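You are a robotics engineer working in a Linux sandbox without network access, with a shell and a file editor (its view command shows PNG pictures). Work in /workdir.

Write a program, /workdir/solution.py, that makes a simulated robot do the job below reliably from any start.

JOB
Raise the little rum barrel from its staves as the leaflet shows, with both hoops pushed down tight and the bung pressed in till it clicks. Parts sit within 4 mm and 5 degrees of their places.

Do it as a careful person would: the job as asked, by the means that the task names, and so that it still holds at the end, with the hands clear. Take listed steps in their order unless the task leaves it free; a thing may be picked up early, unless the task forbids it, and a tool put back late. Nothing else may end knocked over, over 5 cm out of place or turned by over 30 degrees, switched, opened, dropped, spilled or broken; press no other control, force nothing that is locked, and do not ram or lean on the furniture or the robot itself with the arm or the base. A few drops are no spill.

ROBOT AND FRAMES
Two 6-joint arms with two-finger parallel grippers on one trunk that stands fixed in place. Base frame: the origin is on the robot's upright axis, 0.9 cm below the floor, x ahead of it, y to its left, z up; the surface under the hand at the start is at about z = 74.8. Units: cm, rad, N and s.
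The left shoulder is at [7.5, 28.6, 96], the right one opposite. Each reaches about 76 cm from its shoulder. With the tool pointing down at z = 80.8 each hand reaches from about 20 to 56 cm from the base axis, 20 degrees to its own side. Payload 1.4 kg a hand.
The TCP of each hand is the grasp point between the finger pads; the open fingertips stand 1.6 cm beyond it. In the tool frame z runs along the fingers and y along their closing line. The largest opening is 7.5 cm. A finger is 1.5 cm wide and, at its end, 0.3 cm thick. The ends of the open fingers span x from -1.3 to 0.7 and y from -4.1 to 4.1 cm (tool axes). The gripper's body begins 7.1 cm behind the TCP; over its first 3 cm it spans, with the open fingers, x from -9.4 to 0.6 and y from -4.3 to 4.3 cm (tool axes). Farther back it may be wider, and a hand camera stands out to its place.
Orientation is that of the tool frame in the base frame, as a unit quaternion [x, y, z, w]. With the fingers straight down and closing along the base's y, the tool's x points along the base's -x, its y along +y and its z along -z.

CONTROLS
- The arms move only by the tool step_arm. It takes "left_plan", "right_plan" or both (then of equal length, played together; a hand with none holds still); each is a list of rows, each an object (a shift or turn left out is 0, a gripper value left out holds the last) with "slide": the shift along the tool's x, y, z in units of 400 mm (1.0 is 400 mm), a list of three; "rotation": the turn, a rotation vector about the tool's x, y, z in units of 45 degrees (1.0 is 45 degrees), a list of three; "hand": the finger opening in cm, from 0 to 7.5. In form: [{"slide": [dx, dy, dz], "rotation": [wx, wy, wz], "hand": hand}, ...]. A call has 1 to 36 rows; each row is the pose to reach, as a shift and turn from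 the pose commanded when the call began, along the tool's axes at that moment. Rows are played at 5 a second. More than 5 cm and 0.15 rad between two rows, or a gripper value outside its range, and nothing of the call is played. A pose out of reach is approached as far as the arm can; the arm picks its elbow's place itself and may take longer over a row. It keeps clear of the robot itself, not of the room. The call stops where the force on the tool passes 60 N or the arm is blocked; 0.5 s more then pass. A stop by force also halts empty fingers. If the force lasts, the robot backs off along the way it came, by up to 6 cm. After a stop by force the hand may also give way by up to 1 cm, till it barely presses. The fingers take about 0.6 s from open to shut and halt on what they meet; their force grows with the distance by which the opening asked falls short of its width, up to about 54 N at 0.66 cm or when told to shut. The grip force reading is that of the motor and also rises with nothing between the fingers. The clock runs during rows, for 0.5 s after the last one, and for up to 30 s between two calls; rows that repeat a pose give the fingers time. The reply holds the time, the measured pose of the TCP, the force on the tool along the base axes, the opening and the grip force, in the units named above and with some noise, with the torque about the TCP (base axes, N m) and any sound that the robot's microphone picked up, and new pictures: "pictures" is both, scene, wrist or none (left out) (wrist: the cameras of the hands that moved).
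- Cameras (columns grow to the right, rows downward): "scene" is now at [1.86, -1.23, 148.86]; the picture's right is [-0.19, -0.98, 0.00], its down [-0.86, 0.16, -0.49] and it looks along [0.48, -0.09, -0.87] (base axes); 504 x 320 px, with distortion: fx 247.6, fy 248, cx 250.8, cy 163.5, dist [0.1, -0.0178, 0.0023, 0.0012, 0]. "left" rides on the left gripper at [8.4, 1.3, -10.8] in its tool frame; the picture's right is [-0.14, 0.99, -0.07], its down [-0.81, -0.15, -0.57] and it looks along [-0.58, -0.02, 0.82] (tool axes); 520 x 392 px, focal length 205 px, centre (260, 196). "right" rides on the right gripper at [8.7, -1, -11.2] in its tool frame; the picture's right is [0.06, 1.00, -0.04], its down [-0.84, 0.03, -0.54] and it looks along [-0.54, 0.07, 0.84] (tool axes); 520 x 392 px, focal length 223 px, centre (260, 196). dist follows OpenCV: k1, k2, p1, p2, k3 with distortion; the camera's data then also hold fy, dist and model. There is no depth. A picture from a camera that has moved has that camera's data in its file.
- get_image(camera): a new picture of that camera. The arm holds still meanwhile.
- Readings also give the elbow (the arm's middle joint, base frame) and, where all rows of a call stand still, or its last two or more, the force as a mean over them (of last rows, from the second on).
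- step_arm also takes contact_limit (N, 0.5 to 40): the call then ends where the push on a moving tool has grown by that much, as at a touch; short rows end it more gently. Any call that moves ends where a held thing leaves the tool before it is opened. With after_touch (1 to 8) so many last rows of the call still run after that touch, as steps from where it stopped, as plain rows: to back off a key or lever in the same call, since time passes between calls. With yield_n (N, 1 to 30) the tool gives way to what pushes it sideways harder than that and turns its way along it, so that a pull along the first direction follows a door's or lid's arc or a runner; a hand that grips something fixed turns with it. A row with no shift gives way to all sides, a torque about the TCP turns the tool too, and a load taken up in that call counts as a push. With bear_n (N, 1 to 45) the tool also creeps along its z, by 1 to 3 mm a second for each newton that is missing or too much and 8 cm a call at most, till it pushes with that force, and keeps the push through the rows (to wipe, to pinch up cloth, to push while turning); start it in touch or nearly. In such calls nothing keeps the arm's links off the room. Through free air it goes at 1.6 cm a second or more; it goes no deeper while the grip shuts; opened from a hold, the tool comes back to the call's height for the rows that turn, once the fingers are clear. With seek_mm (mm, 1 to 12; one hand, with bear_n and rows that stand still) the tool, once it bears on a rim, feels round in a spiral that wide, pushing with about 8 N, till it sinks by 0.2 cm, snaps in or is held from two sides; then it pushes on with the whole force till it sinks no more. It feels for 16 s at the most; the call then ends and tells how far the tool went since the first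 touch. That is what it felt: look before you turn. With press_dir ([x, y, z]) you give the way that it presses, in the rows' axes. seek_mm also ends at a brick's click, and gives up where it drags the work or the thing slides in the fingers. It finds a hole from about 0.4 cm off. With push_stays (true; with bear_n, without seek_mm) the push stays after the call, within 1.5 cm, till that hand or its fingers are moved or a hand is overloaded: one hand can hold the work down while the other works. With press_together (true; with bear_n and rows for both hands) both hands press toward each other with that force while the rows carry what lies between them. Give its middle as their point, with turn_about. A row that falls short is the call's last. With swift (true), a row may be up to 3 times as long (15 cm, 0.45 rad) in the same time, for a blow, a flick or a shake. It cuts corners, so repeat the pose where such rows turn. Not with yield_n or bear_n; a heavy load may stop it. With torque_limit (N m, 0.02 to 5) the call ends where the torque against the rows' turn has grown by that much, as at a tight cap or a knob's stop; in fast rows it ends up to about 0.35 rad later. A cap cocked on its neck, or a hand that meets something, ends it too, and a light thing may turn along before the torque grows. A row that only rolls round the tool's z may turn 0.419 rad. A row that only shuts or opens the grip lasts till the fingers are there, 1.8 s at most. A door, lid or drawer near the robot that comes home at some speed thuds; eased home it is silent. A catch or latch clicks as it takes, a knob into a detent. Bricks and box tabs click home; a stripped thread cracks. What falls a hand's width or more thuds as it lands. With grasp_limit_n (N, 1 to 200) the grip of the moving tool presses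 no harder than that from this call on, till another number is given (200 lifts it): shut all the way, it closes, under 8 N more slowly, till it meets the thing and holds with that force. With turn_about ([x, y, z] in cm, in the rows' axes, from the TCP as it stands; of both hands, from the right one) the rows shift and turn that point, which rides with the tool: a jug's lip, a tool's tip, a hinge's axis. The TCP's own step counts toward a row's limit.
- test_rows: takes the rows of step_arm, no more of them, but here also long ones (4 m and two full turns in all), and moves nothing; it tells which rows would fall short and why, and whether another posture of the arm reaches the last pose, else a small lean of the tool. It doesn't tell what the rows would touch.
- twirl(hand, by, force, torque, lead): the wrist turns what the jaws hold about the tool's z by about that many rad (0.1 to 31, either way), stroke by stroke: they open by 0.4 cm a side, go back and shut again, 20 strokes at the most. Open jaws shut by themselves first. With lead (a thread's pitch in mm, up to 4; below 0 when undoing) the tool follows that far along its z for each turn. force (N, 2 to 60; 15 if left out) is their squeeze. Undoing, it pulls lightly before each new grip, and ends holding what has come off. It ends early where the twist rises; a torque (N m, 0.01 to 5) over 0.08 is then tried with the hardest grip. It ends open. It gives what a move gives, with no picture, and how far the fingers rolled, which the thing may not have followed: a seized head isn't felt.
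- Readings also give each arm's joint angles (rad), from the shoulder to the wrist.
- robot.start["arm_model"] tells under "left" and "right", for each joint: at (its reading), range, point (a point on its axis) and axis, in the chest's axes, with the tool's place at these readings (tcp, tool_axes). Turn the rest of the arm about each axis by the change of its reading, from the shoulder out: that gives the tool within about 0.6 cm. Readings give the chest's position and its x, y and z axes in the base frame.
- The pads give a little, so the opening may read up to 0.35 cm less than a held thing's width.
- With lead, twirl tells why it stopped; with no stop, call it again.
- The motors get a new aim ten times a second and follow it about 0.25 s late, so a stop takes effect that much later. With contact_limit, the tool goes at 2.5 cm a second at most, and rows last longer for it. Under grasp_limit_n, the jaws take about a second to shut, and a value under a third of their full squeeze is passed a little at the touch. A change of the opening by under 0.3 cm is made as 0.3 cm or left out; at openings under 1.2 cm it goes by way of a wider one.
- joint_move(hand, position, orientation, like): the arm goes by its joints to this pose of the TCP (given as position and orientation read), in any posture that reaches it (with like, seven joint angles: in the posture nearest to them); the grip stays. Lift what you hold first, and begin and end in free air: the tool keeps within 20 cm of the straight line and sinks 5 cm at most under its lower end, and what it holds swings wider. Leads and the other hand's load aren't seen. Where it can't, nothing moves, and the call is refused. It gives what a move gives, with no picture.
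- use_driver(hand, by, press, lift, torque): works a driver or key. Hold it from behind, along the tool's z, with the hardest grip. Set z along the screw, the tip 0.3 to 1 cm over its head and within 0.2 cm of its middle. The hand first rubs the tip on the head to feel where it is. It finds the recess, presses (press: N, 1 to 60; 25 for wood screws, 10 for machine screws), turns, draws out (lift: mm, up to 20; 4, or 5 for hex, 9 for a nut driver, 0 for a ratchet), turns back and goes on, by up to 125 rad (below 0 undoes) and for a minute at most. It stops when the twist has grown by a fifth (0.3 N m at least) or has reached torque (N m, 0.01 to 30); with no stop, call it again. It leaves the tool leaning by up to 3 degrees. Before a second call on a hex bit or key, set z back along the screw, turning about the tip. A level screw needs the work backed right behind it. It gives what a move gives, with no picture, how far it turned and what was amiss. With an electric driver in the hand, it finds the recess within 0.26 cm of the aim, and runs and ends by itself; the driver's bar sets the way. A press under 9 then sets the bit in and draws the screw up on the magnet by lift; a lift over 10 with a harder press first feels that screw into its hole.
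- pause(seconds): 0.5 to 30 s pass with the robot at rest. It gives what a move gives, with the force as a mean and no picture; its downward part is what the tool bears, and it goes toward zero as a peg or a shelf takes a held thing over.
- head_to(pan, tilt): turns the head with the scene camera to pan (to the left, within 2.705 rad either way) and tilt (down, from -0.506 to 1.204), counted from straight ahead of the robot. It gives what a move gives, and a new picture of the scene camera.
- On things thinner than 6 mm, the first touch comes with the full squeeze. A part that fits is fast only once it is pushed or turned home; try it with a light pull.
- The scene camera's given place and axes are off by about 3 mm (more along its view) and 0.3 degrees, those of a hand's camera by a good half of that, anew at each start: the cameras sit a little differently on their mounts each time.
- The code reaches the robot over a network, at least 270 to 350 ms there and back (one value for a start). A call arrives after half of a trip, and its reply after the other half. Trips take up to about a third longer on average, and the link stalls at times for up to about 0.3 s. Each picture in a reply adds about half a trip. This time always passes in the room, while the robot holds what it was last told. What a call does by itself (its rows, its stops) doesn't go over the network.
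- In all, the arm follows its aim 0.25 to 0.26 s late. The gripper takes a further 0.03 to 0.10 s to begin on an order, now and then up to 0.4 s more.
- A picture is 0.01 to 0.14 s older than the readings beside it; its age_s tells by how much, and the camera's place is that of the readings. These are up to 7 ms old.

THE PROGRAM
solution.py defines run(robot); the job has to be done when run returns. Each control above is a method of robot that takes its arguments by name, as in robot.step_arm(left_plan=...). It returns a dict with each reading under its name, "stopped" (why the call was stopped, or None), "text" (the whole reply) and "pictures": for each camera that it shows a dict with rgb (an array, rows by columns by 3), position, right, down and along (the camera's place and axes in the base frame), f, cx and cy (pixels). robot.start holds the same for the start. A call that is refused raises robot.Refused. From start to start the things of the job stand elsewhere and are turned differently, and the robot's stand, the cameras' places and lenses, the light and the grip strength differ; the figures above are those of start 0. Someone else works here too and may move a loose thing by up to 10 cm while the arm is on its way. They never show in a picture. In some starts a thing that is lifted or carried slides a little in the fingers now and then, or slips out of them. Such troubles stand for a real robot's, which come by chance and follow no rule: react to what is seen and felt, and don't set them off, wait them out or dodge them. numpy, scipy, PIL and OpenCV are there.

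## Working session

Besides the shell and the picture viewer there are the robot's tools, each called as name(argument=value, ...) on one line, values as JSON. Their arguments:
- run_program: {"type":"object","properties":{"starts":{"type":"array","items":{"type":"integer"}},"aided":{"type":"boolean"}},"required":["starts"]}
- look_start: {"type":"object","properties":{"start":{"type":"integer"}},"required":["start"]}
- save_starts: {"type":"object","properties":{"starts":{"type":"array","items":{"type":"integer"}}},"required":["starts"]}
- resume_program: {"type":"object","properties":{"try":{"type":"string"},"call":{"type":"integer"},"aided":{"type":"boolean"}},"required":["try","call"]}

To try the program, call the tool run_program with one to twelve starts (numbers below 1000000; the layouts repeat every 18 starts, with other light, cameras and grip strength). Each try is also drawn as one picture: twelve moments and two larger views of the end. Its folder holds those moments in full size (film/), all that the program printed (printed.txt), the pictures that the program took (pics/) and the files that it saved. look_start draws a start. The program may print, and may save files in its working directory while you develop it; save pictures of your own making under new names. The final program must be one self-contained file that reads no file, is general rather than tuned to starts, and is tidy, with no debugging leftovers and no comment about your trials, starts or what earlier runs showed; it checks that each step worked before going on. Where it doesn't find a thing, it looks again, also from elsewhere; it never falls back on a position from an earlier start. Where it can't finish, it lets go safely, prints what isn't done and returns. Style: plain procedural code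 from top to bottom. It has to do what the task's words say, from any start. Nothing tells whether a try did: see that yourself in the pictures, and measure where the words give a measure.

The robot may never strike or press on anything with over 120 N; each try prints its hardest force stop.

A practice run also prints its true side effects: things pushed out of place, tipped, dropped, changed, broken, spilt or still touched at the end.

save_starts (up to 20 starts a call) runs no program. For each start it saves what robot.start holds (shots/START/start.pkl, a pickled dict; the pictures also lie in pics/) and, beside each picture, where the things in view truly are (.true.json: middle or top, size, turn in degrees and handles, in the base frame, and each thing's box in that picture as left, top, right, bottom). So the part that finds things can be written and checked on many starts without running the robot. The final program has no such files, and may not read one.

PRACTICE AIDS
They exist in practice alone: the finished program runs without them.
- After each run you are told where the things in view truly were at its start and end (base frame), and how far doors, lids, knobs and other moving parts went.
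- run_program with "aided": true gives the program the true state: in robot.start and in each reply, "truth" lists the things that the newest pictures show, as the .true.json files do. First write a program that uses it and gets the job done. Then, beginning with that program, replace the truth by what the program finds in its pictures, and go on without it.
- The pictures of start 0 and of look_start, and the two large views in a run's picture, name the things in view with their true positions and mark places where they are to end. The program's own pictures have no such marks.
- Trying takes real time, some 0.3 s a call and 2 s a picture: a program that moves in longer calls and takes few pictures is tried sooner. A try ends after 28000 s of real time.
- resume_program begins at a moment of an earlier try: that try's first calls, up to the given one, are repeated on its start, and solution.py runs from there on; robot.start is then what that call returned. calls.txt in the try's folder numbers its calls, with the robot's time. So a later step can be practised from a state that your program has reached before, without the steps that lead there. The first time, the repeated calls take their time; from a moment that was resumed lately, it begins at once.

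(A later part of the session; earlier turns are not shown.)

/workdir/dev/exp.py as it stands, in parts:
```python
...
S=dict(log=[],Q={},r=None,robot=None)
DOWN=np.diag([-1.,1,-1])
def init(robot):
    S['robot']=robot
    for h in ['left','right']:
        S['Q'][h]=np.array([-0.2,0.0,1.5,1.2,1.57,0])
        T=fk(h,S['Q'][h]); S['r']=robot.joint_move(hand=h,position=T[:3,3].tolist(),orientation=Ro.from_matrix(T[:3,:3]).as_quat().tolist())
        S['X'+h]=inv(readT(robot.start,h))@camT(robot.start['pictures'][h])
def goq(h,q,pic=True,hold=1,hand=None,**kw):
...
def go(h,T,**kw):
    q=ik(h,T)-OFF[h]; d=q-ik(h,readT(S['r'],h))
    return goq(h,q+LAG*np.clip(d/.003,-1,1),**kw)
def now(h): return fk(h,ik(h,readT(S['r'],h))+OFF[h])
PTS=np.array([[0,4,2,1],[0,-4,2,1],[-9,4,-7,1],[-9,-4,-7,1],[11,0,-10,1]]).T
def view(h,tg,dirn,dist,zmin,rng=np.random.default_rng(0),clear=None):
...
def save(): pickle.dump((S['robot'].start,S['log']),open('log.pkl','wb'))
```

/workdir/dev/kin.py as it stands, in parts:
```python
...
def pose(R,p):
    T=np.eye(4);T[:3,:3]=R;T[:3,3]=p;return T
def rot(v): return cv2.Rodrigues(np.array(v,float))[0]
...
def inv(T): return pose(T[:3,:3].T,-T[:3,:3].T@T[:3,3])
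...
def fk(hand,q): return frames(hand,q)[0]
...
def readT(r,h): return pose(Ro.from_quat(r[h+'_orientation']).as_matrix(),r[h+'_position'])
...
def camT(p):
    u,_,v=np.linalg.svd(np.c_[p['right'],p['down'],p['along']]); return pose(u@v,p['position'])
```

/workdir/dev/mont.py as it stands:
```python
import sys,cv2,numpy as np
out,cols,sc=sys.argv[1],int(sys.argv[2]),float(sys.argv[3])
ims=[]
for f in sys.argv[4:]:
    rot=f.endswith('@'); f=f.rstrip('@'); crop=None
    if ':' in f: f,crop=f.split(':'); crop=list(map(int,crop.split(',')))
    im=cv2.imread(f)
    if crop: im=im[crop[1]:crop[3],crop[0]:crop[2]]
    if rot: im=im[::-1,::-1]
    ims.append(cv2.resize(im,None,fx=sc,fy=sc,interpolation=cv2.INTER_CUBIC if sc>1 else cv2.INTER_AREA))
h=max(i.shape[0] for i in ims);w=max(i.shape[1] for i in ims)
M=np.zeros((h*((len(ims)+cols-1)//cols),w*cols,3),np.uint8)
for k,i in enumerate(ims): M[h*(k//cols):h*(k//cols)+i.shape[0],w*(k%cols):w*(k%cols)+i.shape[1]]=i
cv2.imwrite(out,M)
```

View /workdir/pics/m.png

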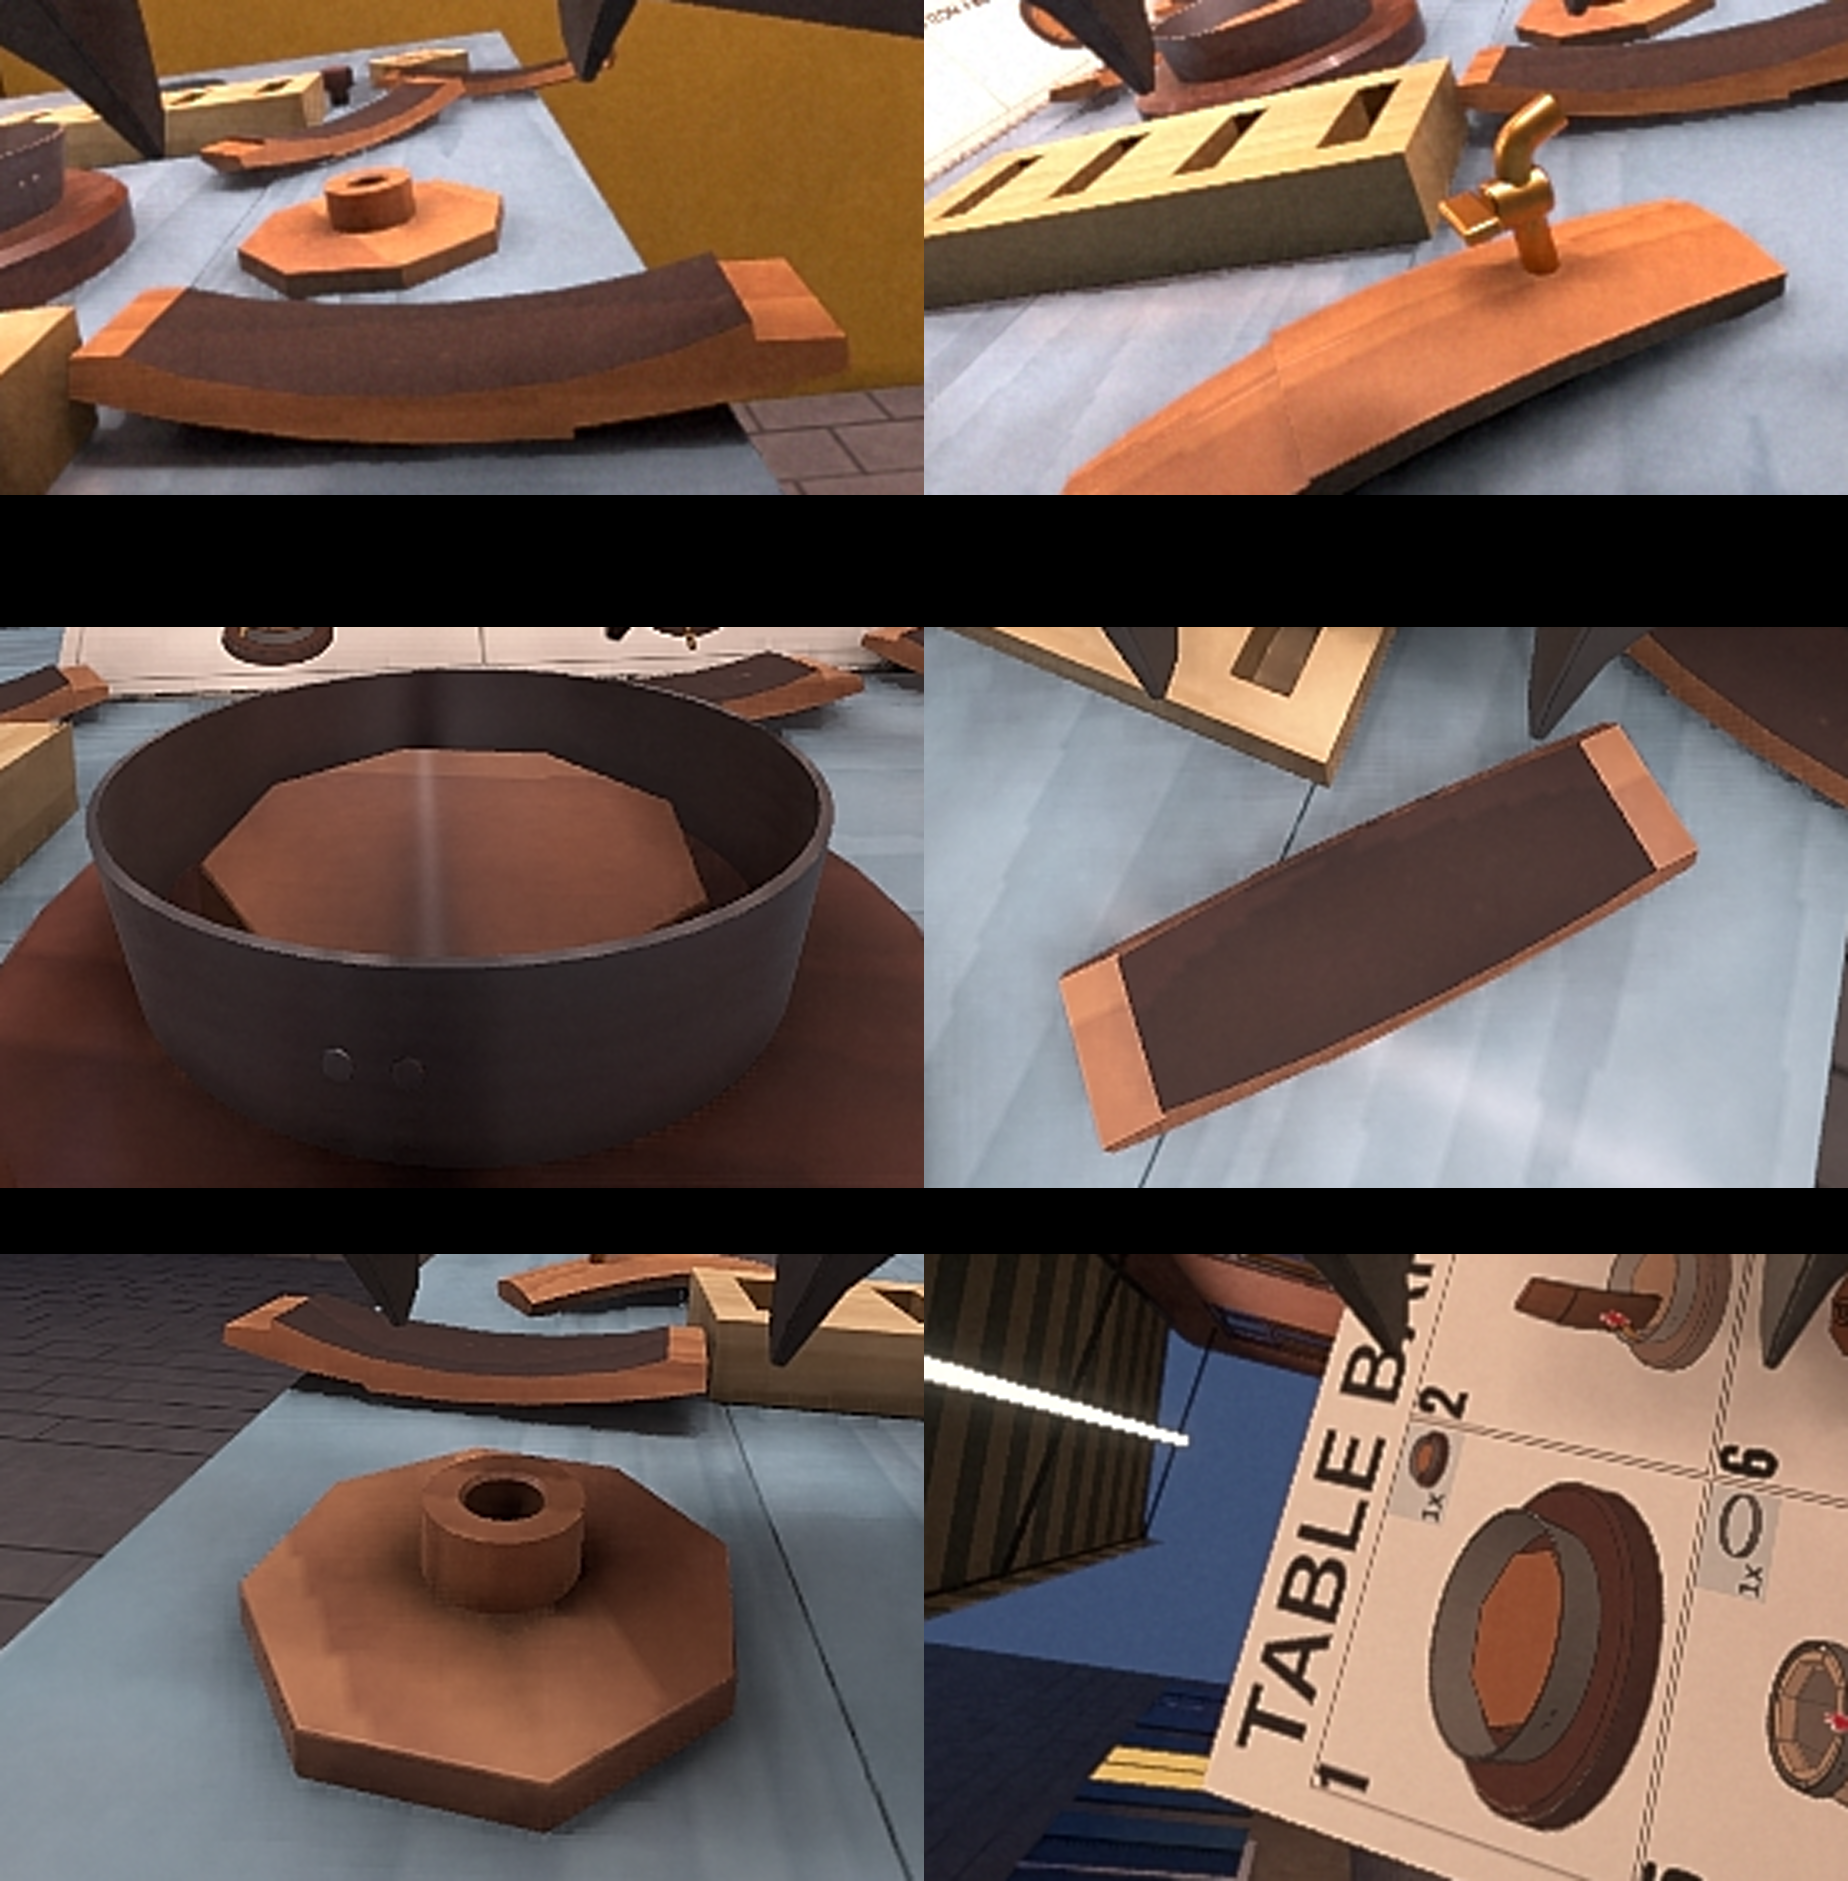

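View /workdir/pics/m2.png

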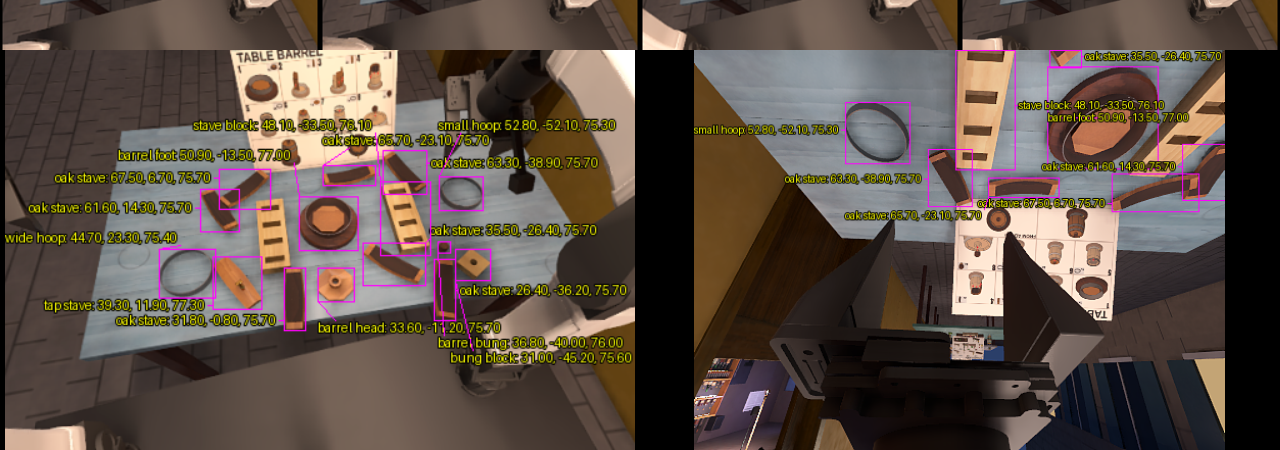

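```bash
cd /workdir; cat > solution.py <<'E'
import sys; sys.path.insert(0,'/workdir/dev')
from exp import *
def show(h,tag):
    r=S['r'];print(tag,np.round(now(h)[:3,3],2),r[h+'_opening'],r[h+'_grasp_force'],r[h+'_wrist_force'],[l for l in r['text'].split('\n') if not l.startswith(('left','right','chest','head','clock'))])
def run(robot):
    init(robot); home=S['Q']['left'].copy()
    TL=pose(rot([0,0,-1.0])@DOWN,[36,2,88]); go('left',TL)
    for roll in [0,1.57,-1.57]:
        T=TL@pose(np.eye(3),[-4.4,0,0])@pose(rot([0,0,roll]),[0,0,0])@pose(np.eye(3),[4.4,0,0]); go('left',T)
        for d,dist in ([([0,1,-.3],20),([0,1,-.2],35)] if roll==0 else [([0,1,-.3],20)]):
            V=view('right',[38,-2,94 if dist<30 else 104],d,dist,84,clear=lambda T:(T@PTS)[1].max()<-11)
            if V is not None: go('right',V)
    go('left',fk('left',home),hand=0);go('left',fk('left',home),hand=3);go('left',fk('left',home),hand=7.5)
    h='right';a=0.35;R=rot([0,0,a])@DOWN;p=np.array([50.9,-13.5,0])-5.8*R[:,1]
    go(h,pose(R,p+[0,0,85]),hand=2.5);show(h,'pre')
    go(h,pose(R,p+[0,0,79.7]));show(h,'down')
    goq(h,S['Q'][h],hand=0,hold=3);show(h,'shut')
    go(h,pose(R,p+[0,0,81.7]),contact_limit=20);show(h,'lift');print(S['r']['truth'][0])
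    if not S['r']['stopped']:
        go(h,pose(R,p+[0,0,84]));show(h,'lift');print(S['r']['truth'][0])
        R=rot([0,0,a+0.9])@DOWN;p=np.array([50.9+1,-13.5-5.5,0])-5.8*R[:,1]
        go(h,pose(R,p+[0,0,84]));show(h,'moved')
        go(h,pose(R,p+[0,0,78]),contact_limit=8);show(h,'set');print(S['r']['truth'][0]);print(S['r']['text'])
        S['r']=robot.step_arm(right_plan=[dict(hand=2.5)]*3);show(h,'open')
        S['r']=robot.step_arm(right_plan=[dict(slide=[0,0,-.1]),dict(slide=[0,0,-.2])]);show(h,'up8')
    save()
E
```

```text
(no output)
```

run_program(starts=[7], aided=true)

```text
start 7: the program crashed; ended at 39 s after 13 calls; force stops 0; side effects: none; picture: runs/008_start7/film.png
truly, at the start (base frame, cm): barrel foot middle [50.9, -13.5, 77.0], turned -105.0 degrees; tap stave middle [39.3, 11.9, 77.3], turned -63.0 degrees; oak stave middle [67.5, 6.7, 75.7], turned 35.0 degrees; oak stave middle [31.8, -0.8, 75.7], turned -99.0 degrees; oak stave middle [61.6, 14.3, 75.7], turned 112.0 degrees; oak stave middle [65.7, -23.1, 75.7], turned 3.0 degrees; oak stave middle [35.5, -26.4, 75.7], turned 133.0 degrees; oak stave middle [63.3, -38.9, 75.7], turned 111.0 degrees; oak stave middle [26.4, -36.2, 75.7], turned 68.0 degrees; wide hoop middle [44.7, 23.3, 75.4], turned -154.0 degrees; small hoop middle [52.8, -52.1, 75.3], turned 111.0 degrees; barrel head middle [33.6, -11.2, 75.7], turned 124.0 degrees; barrel bung middle [36.8, -40.0, 76.0], turned 110.0 degrees; stave block middle [48.1, -33.5, 76.1], turned -94.0 degrees; bung block middle [31.0, -45.2, 75.6], turned -60.0 degrees; stave block middle [50.3, 1.4, 76.1], turned -94.0 degrees
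truly, at the end (base frame, cm): barrel foot middle [50.9, -13.5, 77.0], turned -105.0 degrees; tap stave middle [39.3, 11.9, 77.3], turned -63.0 degrees; oak stave middle [67.5, 6.7, 75.7], turned 35.0 degrees; oak stave middle [31.8, -0.8, 75.7], turned -99.0 degrees; oak stave middle [61.6, 14.3, 75.7], turned 112.0 degrees; oak stave middle [65.7, -23.1, 75.7], turned 3.0 degrees; oak stave middle [35.5, -26.4, 75.7], turned 133.0 degrees; oak stave middle [63.3, -38.9, 75.7], turned 111.0 degrees; oak stave middle [26.4, -36.2, 75.7], turned 68.0 degrees; wide hoop middle [44.7, 23.3, 75.4], turned -154.0 degrees; small hoop middle [52.8, -52.1, 75.3], turned 111.0 degrees; barrel head middle [33.6, -11.2, 75.7], turned 124.0 degrees; barrel bung middle [36.8, -40.0, 76.0], turned 110.0 degrees; stave block middle [50.3, 1.4, 76.1], turned -94.0 degrees; stave block middle [48.1, -33.5, 76.1], turned -94.0 degrees; bung block middle [31.0, -45.2, 75.6], turned -60.0 degrees
Traceback (most recent call last):
  File "solution.py", line 15, in run
    go(h,pose(R,p+[0,0,85]),hand=2.5);show(h,'pre')
    ~~^^^^^^^^^^^^^^^^^^^^^^^^^^^^^^^
  File "/workdir/dev/exp.py", line 26, in go
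    q=ik(h,T)-OFF[h]; d=q-ik(h,readT(S['r'],h))
      ~~~~~~~^~~~~~~
TypeError: unsupported operand type(s) for -: 'NoneType' and 'float'
```

```bash
cd /workdir; D=$(ls -d runs/* | tail -1); head -8 $D/printed.txt; ls $D/pics/*.png | xargs -n1 basename | xargs;  python3 dev/mont.py pics/m.png 3 1.2 $(ls $D/pics/*_right.png | sed -n '2,5p;8p'| sed 's/$/@/') $(ls $D/pics/*_left.png | sed -n '5p'| sed 's/$/@/')
```

```text
Traceback (most recent call last):
  File "solution.py", line 15, in run
    go(h,pose(R,p+[0,0,85]),hand=2.5);show(h,'pre')
    ~~^^^^^^^^^^^^^^^^^^^^^^^^^^^^^^^
000_left.png 000_right.png 000_scene.png 003_left.png 005_left.png 006_right.png 008_right.png 009_left.png 011_right.png 012_left.png 014_right.png 015_left.png 017_left.png 018_left.png
```

View /workdir/pics/m.png

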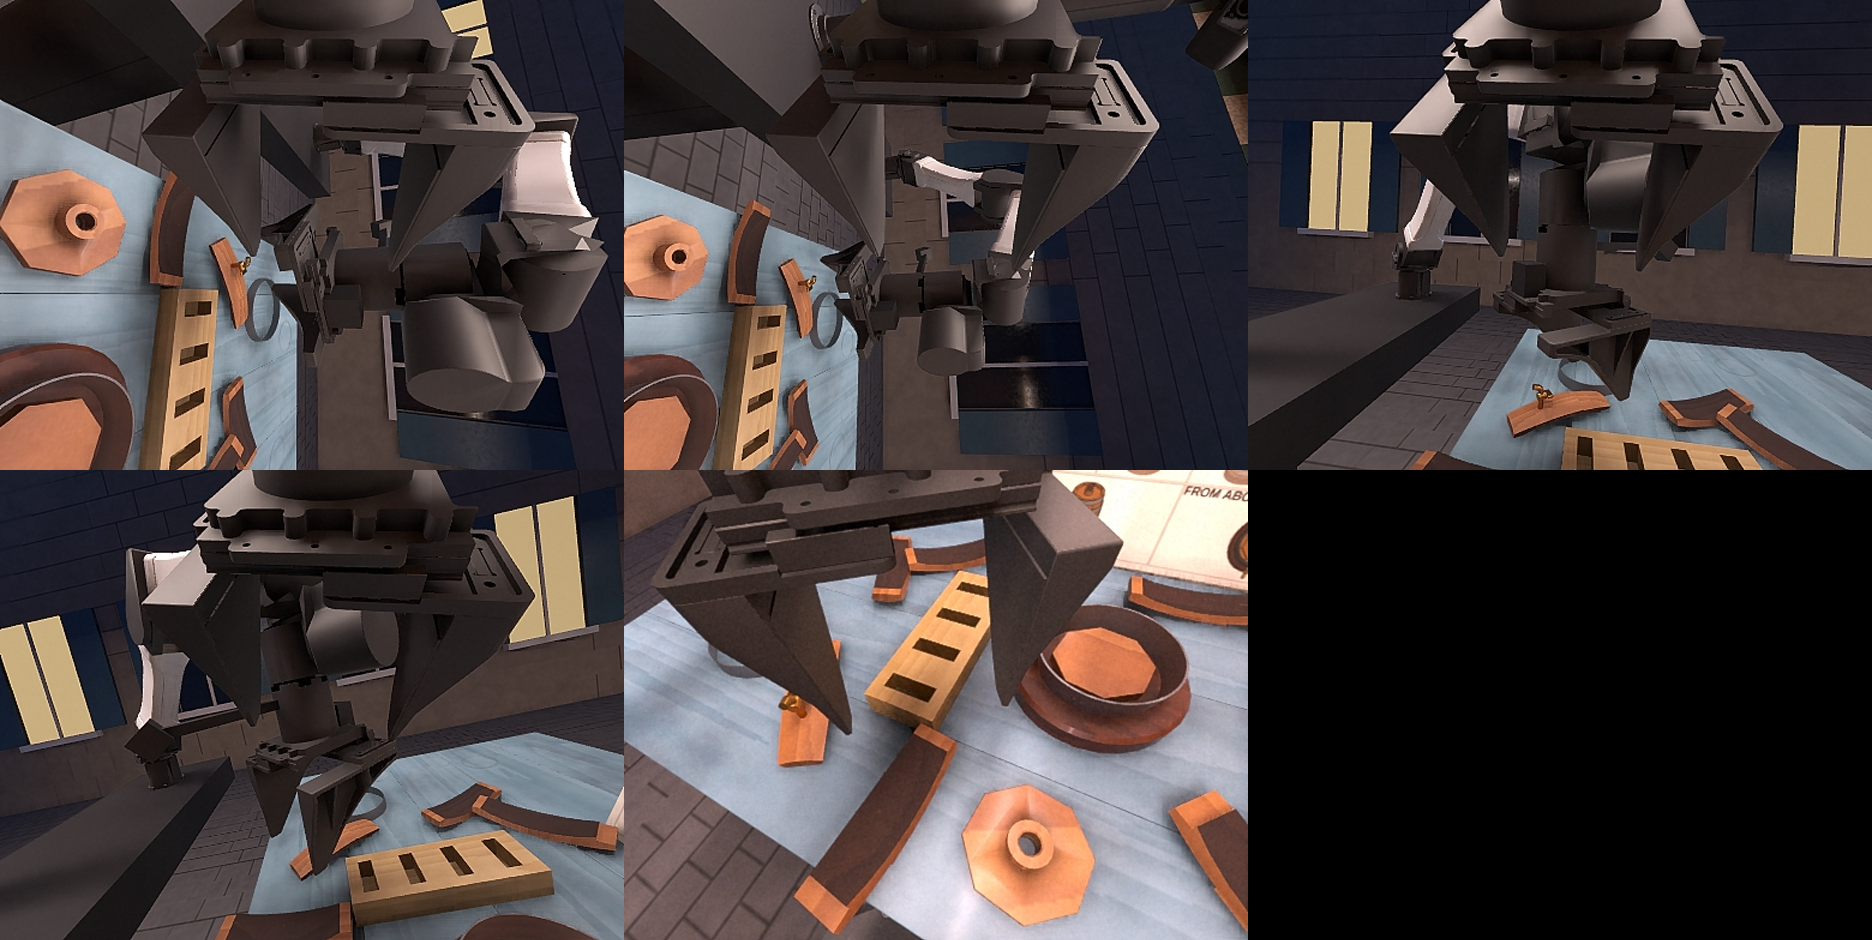

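```bash
cd /workdir; cat >> dev/exp.py <<'E'
def show(h,tag):
    r=S['r'];print(tag,np.round(now(h)[:3,3],2),r[h+'_opening'],r[h+'_grasp_force'],r[h+'_wrist_force'],[l for l in r['text'].split('\n') if not l.startswith(('left','right','chest','head','clock'))])
E
cat > solution.py <<'E'
import sys; sys.path.insert(0,'/workdir/dev')
from exp import *
def run(robot):
    init(robot); home=S['Q']['left'].copy()
    h='right';a=0.35+1.1;R=rot([0,0,a])@DOWN;p=np.array([50.9,-13.5,0])+5.8*R[:,1]
    go(h,pose(R,p+[0,0,85]),hand=2.5);show(h,'pre')
    go(h,pose(R,p+[0,0,79.7]));show(h,'down')
    goq(h,S['Q'][h],hand=0,hold=3);show(h,'shut')
    go(h,pose(R,p+[0,0,81.7]),contact_limit=20);show(h,'lift');print(S['r']['truth'][0])
    if not S['r']['stopped']:
        go(h,pose(R,p+[0,0,84]));show(h,'lift');print(S['r']['truth'][0])
        R=rot([0,0,a+0.7])@DOWN;p=np.array([50.9+0,-13.5-5.7,0])+5.8*R[:,1]
        go(h,pose(R,p+[0,0,84]));show(h,'moved')
        go(h,pose(R,p+[0,0,78]),contact_limit=8);show(h,'set');print(S['r']['truth'][0])
        S['r']=robot.step_arm(right_plan=[dict(hand=2.5)]*3);show(h,'open')
        S['r']=robot.step_arm(right_plan=[dict(slide=[0,0,-.1]),dict(slide=[0,0,-.2])]);show(h,'up8')
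    save()
E
```

```text
(no output)
```

run_program(starts=[7], aided=true)

```text
start 7: the program ran to its end; ended at 24 s after 11 calls; force stops 0; side effects: none; picture: runs/009_start7/film.png
truly, at the start (base frame, cm): barrel foot middle [50.9, -13.5, 77.0], turned -105.0 degrees; tap stave middle [39.3, 11.9, 77.3], turned -63.0 degrees; oak stave middle [67.5, 6.7, 75.7], turned 35.0 degrees; oak stave middle [31.8, -0.8, 75.7], turned -99.0 degrees; oak stave middle [61.6, 14.3, 75.7], turned 112.0 degrees; oak stave middle [65.7, -23.1, 75.7], turned 3.0 degrees; oak stave middle [35.5, -26.4, 75.7], turned 133.0 degrees; oak stave middle [63.3, -38.9, 75.7], turned 111.0 degrees; oak stave middle [26.4, -36.2, 75.7], turned 68.0 degrees; wide hoop middle [44.7, 23.3, 75.4], turned -154.0 degrees; small hoop middle [52.8, -52.1, 75.3], turned 111.0 degrees; barrel head middle [33.6, -11.2, 75.7], turned 124.0 degrees; barrel bung middle [36.8, -40.0, 76.0], turned 110.0 degrees; stave block middle [48.1, -33.5, 76.1], turned -94.0 degrees; bung block middle [31.0, -45.2, 75.6], turned -60.0 degrees; stave block middle [50.3, 1.4, 76.1], turned -94.0 degrees
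truly, at the end (base frame, cm): barrel foot middle [54.3, -18.7, 77.0], turned -101.0 degrees; tap stave middle [39.3, 11.9, 77.3], turned -63.0 degrees; oak stave middle [67.5, 6.7, 75.7], turned 35.0 degrees; oak stave middle [31.8, -0.8, 75.7], turned -99.0 degrees; oak stave middle [61.6, 14.3, 75.7], turned 112.0 degrees; oak stave middle [65.7, -23.1, 75.7], turned 3.0 degrees; oak stave middle [35.5, -26.4, 75.7], turned 133.0 degrees; oak stave middle [63.3, -38.9, 75.7], turned 111.0 degrees; oak stave middle [26.4, -36.2, 75.7], turned 68.0 degrees; wide hoop middle [44.7, 23.3, 75.4], turned -154.0 degrees; small hoop middle [52.8, -52.1, 75.3], turned 111.0 degrees; barrel head middle [33.6, -11.2, 75.7], turned 124.0 degrees; barrel bung middle [36.8, -40.0, 76.0], turned 110.0 degrees; stave block middle [48.1, -33.5, 76.1], turned -94.0 degrees; stave block middle [50.3, 1.4, 76.1], turned -94.0 degrees; bung block middle [31.0, -45.2, 75.6], turned -60.0 degrees
pre [ 45.02 -12.58  85.15] 2.52 0.1 [-4.2, -2.4, 0.6] []
down [ 45.11 -12.73  79.83] 2.52 0.1 [0.1, 0.8, 1.7] []
shut [ 45.05 -12.76  79.78] 0.0 39.8 [-0.7, 1.2, 1.5] []
lift [ 45.18 -12.83  81.49] 0.0 39.3 [-0.2, 0.6, -1.3] []
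{'name': 'barrel foot', 'centre': [54.2, -18.8, 77.0], 'size': [15.7, 15.7, 4.9], 'yaw': -101.0, 'tilt': 0, 'foot_top_z': [74.6, 79.5]}
lift [ 45.12 -12.74  83.79] 0.0 39.7 [-2.3, -2.0, -1.9] []
{'name': 'barrel foot', 'centre': [54.2, -18.8, 77.0], 'size': [15.7, 15.7, 4.9], 'yaw': -101.0, 'tilt': 0, 'foot_top_z': [74.6, 79.5]}
moved [ 46.02 -22.48  83.86] 0.0 38.5 [4.6, 2.4, -1.1] []
stopped in row 3 (right hand): the force on the tool changed by as much as was asked; the commanded pose now lies on the row's line, as far along as the tool got
set [ 46.02 -22.22  78.71] 0.0 38.6 [0.0, 0.0, 0.6] ["stopped in row 3 (right hand): the force on the tool changed by as much as was asked; the commanded pose now lies on the row's line, as far along as the tool got"]
{'name': 'barrel foot', 'centre': [54.2, -18.8, 77.0], 'size': [15.7, 15.7, 4.9], 'yaw': -101.0, 'tilt': 0, 'foot_top_z': [74.6, 79.5]}
open [ 45.56 -22.44  78.72] 2.48 0.1 [-0.8, -0.7, 0.9] []
up8 [ 45.44 -22.67  85.97] 2.48 0.1 [0.4, 0.4, -1.7] []
```

```bash
cd /workdir
mkdir -p src; cat > src/1_geometry.py <<'E'
"""Raises the table barrel: foot, tap stave, oak staves, wide hoop, head, small hoop, bung.

Lengths are in cm and angles in rad. A pose is a 4x4 matrix in the base frame.
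"""
import os

os.environ.setdefault("OPENBLAS_NUM_THREADS", "1")

import cv2
import numpy as np
from scipy.spatial import cKDTree
from scipy.spatial.transform import Rotation

HANDS = ("left", "right")
OTHER = {"left": "right", "right": "left"}
SIDE = {"left": -1.0, "right": 1.0}
EX, EY, EZ = np.eye(3)
EIGHTH = np.pi / 4


# ---------------------------------------------------------------- poses

def pose(turn=np.eye(3), place=(0.0, 0.0, 0.0)):
    turn, place = np.asarray(turn), np.asarray(place)
    T = np.zeros(np.broadcast_shapes(turn.shape[:-2], place.shape[:-1]) + (4, 4))
    T[..., :3, :3] = turn
    T[..., :3, 3] = place
    T[..., 3, 3] = 1
    return T


def shift(x=0.0, y=0.0, z=0.0):
    return pose(place=np.stack(np.broadcast_arrays(x, y, z), -1))


def spin(axis, angle=1.0):
    vector = np.asarray(angle, float)[..., None] * axis
    return pose(Rotation.from_rotvec(vector.reshape(-1, 3)).as_matrix().reshape(vector.shape + (3,)))


def inverse(T):
    turn = np.swapaxes(T[..., :3, :3], -1, -2)
    return pose(turn, -(turn @ T[..., :3, 3:])[..., 0])


def apply(T, points):
    return np.asarray(points) @ np.swapaxes(T[..., :3, :3], -1, -2) + (T[:3, 3] if T.ndim == 2 else T[..., None, :3, 3])


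def difference(A, B):
    """The turn and the shift, along the base axes, that lead from pose B to pose A."""
    return np.r_[Rotation.from_matrix(A[:3, :3] @ B[:3, :3].T).as_rotvec(), A[:3, 3] - B[:3, 3]]


def nudged(T, change):
    return pose(cv2.Rodrigues(np.array(change[:3], float))[0] @ T[:3, :3], T[:3, 3] + change[3:])


def norm(vectors):
    return np.sqrt(np.einsum("...i,...i", vectors, vectors))


def unit(vectors):
    return vectors / np.maximum(norm(vectors), 1e-9)[..., None]


def dot(a, b):
    return np.einsum("...i,...i", a, b)


def grid(*values):
    return [axis.ravel() for axis in np.meshgrid(*values, indexing="ij")]


# ---------------------------------------------------------------- the arms' kinematics

JOINT_LOW = np.array([-1.3, -1.0, 0.45, -1.536, 0.2, -2.059])
JOINT_HIGH = np.array([1.9, 2.059, 2.8, 1.536, 2.94, 2.059])
UPPER_ARM, FOREARM, ELBOW_BEND, WRIST_LINK = 26.4, 25.224, 0.2402, 7.4
TCP_FROM_WRIST = np.array([4.4, 0.0, 16.63])


def arm_root(hand):
    return np.array([6.0, -30.0 * SIDE[hand], 96.0])


def arm_frames(hand, q):
    """For joint angles (..., 6): the tool's pose, a point on each joint's axis, and these axes."""
    side = SIDE[hand]
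    q = np.moveaxis(np.asarray(q, float), -1, 0)[..., None]
    out = np.cos(q[0]) * EX + side * np.sin(q[0]) * EY
    across = np.cos(q[0]) * EY - side * np.sin(q[0]) * EX

    def along(angle):
        return np.sin(angle) * out + np.cos(angle) * EZ

    root = arm_root(hand) + 0 * out
    shoulder = root + 2 * out
    elbow = shoulder + UPPER_ARM * along(q[1])
    knuckle = elbow + FOREARM * along(q[1] + q[2] - ELBOW_BEND)
    link, hinge = along(q[1] + q[2] + q[3]), along(q[1] + q[2] + q[3] + np.pi / 2)
    wrist = knuckle + WRIST_LINK * link
    z = np.sin(q[4]) * link + side * np.cos(q[4]) * across
    level = np.sin(q[4]) * across - side * np.cos(q[4]) * link
    x = np.cos(q[5]) * hinge + side * np.sin(q[5]) * level
    y = np.cos(q[5]) * level - side * np.sin(q[5]) * hinge
    turn = np.stack([x, y, z], -1)
    return (pose(turn, wrist + turn @ TCP_FROM_WRIST), np.stack([root, shoulder, elbow, knuckle, wrist, wrist], -2),
            np.stack([side * EZ + 0 * out, across, across, across, side * hinge, side * z], -2))


def tool_pose(hand, q):
    return arm_frames(hand, q)[0]


def joints_for(hand, T):
    """Joint angles for tool poses. A pose out of reach gets angles outside the joints' ranges."""
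    side = SIDE[hand]
    wrist = T[..., :3, 3] - T[..., :3, :3] @ TCP_FROM_WRIST - arm_root(hand)
    out = unit(wrist * [1, 1, 0])
    across = np.cross(EZ, out)
    x, z = T[..., :3, 0], T[..., :3, 2]
    pitch = np.arctan2(dot(z, out), z[..., 2]) % (2 * np.pi)
    far = dot(wrist, out) - 2 - WRIST_LINK * np.sin(pitch)
    high = wrist[..., 2] - WRIST_LINK * np.cos(pitch)
    stretch = (far ** 2 + high ** 2 - UPPER_ARM ** 2 - FOREARM ** 2) / (2 * UPPER_ARM * FOREARM)
    bend = np.arccos(np.clip(stretch, -1, 1))
    lift = np.arctan2(far, high) - np.arctan2(FOREARM * np.sin(bend), UPPER_ARM + FOREARM * np.cos(bend))
    hinge = np.cos(pitch)[..., None] * out - np.sin(pitch)[..., None] * EZ
    return np.stack([side * np.arctan2(out[..., 1], out[..., 0]), lift, bend + ELBOW_BEND,
                     pitch - lift - bend - ELBOW_BEND, np.arccos(np.clip(side * dot(z, across), -1, 1)),
                     side * np.arctan2(dot(x, np.cross(z, hinge)), dot(x, hinge))], -1)


def joint_room(q):
    return np.minimum(q - JOINT_LOW, JOINT_HIGH - q).min(-1)


def jacobian(hand, q, point):
    _, points, axes = arm_frames(hand, q)
    return np.r_[axes.T, np.cross(axes, point - points).T]
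E
cat > dev/reach.py <<'E'
exec(open('/workdir/src/1_geometry.py').read())
import json
def truth(s):
    th={}
    for c in ['scene','left','right']:
        for t in json.load(open(f'/workdir/shots/{s}/pics/000_{c}.true.json'))['things']: th[(t['name'],tuple(t['centre']))]=t
    return list(th.values())
DOWN=spin(EY,np.pi)
for s in range(18):
    out=[]
    for t in truth(s):
        if 'stave' in t['name'] and 'block' not in t['name'] and t['tilt']>30:
            u,f,a,b=grid([-5,-3,0,3,5],[0,np.pi],np.radians(np.arange(-30,41,5)),np.radians([-20,-15,-10,-5,0,5,10,15,20]))
            T=shift(*t['centre'])@spin(EZ,np.radians(t['yaw']+90))@shift(u)@spin(EZ,f)@spin(EX,b)@DOWN@spin(EY,-a)
            r=''
            for h in HANDS:
                g=(joint_room(joints_for(h,T))>.05)&(joint_room(joints_for(h,T@shift(0,0,-4)))>.05)
                if g.any(): r+=h[0]+('%d'%np.degrees(abs(b[g]).min()+1e-6)).replace('0','',abs(b[g]).min()==0)
            out.append(r or 'XX%s%d'%(t['centre'][:2],t['yaw']))
    print(s,out)
for F in [(30,0),(34,0),(38,0),(42,0),(46,0),(50,0),(55,0),(40,-10),(50,-13)]:
    row=[]
    for az in range(0,360,22):
        f,a=grid([0,np.pi],np.radians(np.arange(0,46,5)))
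        T=shift(*F,91.8)@spin(EZ,np.radians(az))@shift(5)@spin(EY,-.24)@spin(EZ,f+np.pi/2)@DOWN@spin(EY,-a)
        row.append(''.join(str(min(9,((joint_room(joints_for(h,T))>.08)&(joint_room(joints_for(h,shift(0,0,4)@T))>.08)).sum())) for h in HANDS))
    print(F,' '.join(row))
E
python3 dev/reach.py
```

```text
Traceback (most recent call last):
  File "/workdir/dev/reach.py", line 18, in <module>
    if g.any(): r+=h[0]+('%d'%np.degrees(abs(b[g]).min()+1e-6)).replace('0','',abs(b[g]).min()==0)
                        ~~~~~~~~~~~~~~~~~~~~~~~~~~~~~~~~~~~~~~~~~~~~~~~^^^^^^^^^^^^^^^^^^^^^^^^^^^
TypeError: 'numpy.bool' object cannot be interpreted as an integer
```

```bash
cd /workdir; sed -i "s/abs(b\[g\]).min()==0)/int(abs(b[g]).min()==0))/" dev/reach.py; python3 dev/reach.py
```

```text
0 ['lr', 'r', 'lr', 'l', 'lr', 'r', 'lr10']
1 ['lr', 'l', 'lr', 'lr20', 'lr', 'r', 'r', 'lr']
2 ['lr', 'l', 'lr', 'l', 'r', 'r', 'l', 'lr']
3 ['lr', 'l', 'l10', 'lr', 'lr', 'l', 'r']
4 ['lr', 'l', 'l', 'lr15', 'lr', 'r', 'lr', 'lr']
5 ['l', 'l', 'l', 'lr', 'lr', 'lr', 'l5r', 'r']
6 ['lr', 'l', 'l', 'lr', 'lr', 'r', 'lr']
7 ['lr', 'l', 'lr', 'lr15', 'r20', 'r', 'r', 'l20r']
8 ['l10', 'lr', 'l', 'l', 'l20r', 'lr', 'XX[69.7, 15.7]-175', 'l5r20']
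9 ['lr', 'l', 'l', 'l', 'lr', 'lr', 'lr', 'l20r']
10 ['lr', 'l', 'l5', 'lr10', 'l20r', 'r', 'r', 'r']
11 ['lr', 'l5', 'lr', 'r', 'r', 'lr', 'r15']
12 ['XX[67.7, 13.7]-1', 'l', 'lr', 'l15r', 'l5r', 'r', 'r', 'r']
13 ['lr', 'lr', 'l20r15', 'l', 'r', 'r', 'r10']
14 ['l10', 'lr', 'l', 'lr', 'lr', 'r', 'r']
15 ['lr', 'l5r', 'lr', 'l', 'r', 'r', 'lr', 'r']
16 ['lr', 'lr20', 'lr', 'r', 'r', 'l10r']
17 ['lr20', 'l', 'l', 'lr', 'r', 'r']
(30, 0) 99 99 99 99 89 69 09 79 99 98 90 90 98 99 99 99 99
(34, 0) 99 99 99 99 89 69 09 59 88 86 90 91 97 98 99 99 99
(38, 0) 99 99 89 89 79 59 08 18 67 85 80 92 97 98 98 99 99
(42, 0) 88 89 89 79 68 48 07 07 56 72 70 82 86 87 97 98 88
(46, 0) 66 63 60 66 56 36 06 06 34 50 60 61 65 66 36 06 76
(50, 0) 33 40 50 53 44 25 05 04 13 40 50 51 54 45 05 05 14
(55, 0) 00 20 30 30 22 03 03 02 00 20 30 30 32 13 03 02 00
(40, -10) 59 59 59 59 39 09 09 09 48 50 50 57 49 29 09 09 49
(50, -13) 09 19 19 18 08 07 07 06 03 10 10 15 07 07 08 08 09
```

```bash
cd /workdir/dev; (OMP_NUM_THREADS=1 python3 sfm.py ../runs/007_start7 > /dev/null &) ; cat > grip.py <<'E'
from kin import *
import pickle,json
st,log=pickle.load(open('../runs/006_start7/log.pkl','rb'))
out=[]
for h in ['right','left']:
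    X=inv(readT(st,h))@camT(st['pictures'][h]); f=st['pictures'][h]['f']
    im=np.mean([l['r']['pictures'][h]['rgb'] for l in log if l['h']==h][:46],0); im=np.clip(im*2.2,0,255).astype(np.uint8)
    for y in ([3.75,-3.75] if h=='right' else [-3.75]):
        x,z=np.meshgrid(np.arange(-10,3,.025),np.arange(-9,3,.025)); P=np.stack([x,0*x+y,z],-1); c=(P-X[:3,3])@X[:3,:3]
        o=cv2.remap(im,(c[...,0]/c[...,2]*f+259.5).astype('f'),(c[...,1]/c[...,2]*f+195.5).astype('f'),1)
        for k in range(14): o[::4,k*40:k*40+1]=(0,255,0) if k!=10 else (255,0,0); o[k*40:k*40+1,::4]=(0,255,0) if k!=9 else (255,0,0)
        out.append(o)
h='left';o2=[]
for n in ['015','017','018']:
    im=cv2.imread(f'../runs/008_start7/pics/{n}_left.png')[...,::-1]; im=np.clip(im*2.2,0,255).astype(np.uint8)
    y,z=np.meshgrid(np.arange(-8.667,8.666,.0333334),np.arange(-12,3,.0333)); P=np.stack([0*y+.6,y,z],-1); c=(P-X[:3,3])@X[:3,:3]
    o=cv2.remap(im,(c[...,0]/c[...,2]*f+259.5).astype('f'),(c[...,1]/c[...,2]*f+195.5).astype('f'),1)
    for k in range(17): o[::4,k*30+20:k*30+21]=(0,255,0) if k!=8 else (255,0,0); o[k*30:k*30+1,::4]=(0,255,0) if k!=12 else (255,0,0)
    o2.append(o)
cv2.imwrite('../pics/m.png',np.vstack([np.hstack(out),np.hstack(o2)])[...,::-1])
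E
python3 grip.py
```

```text
(no output)
```

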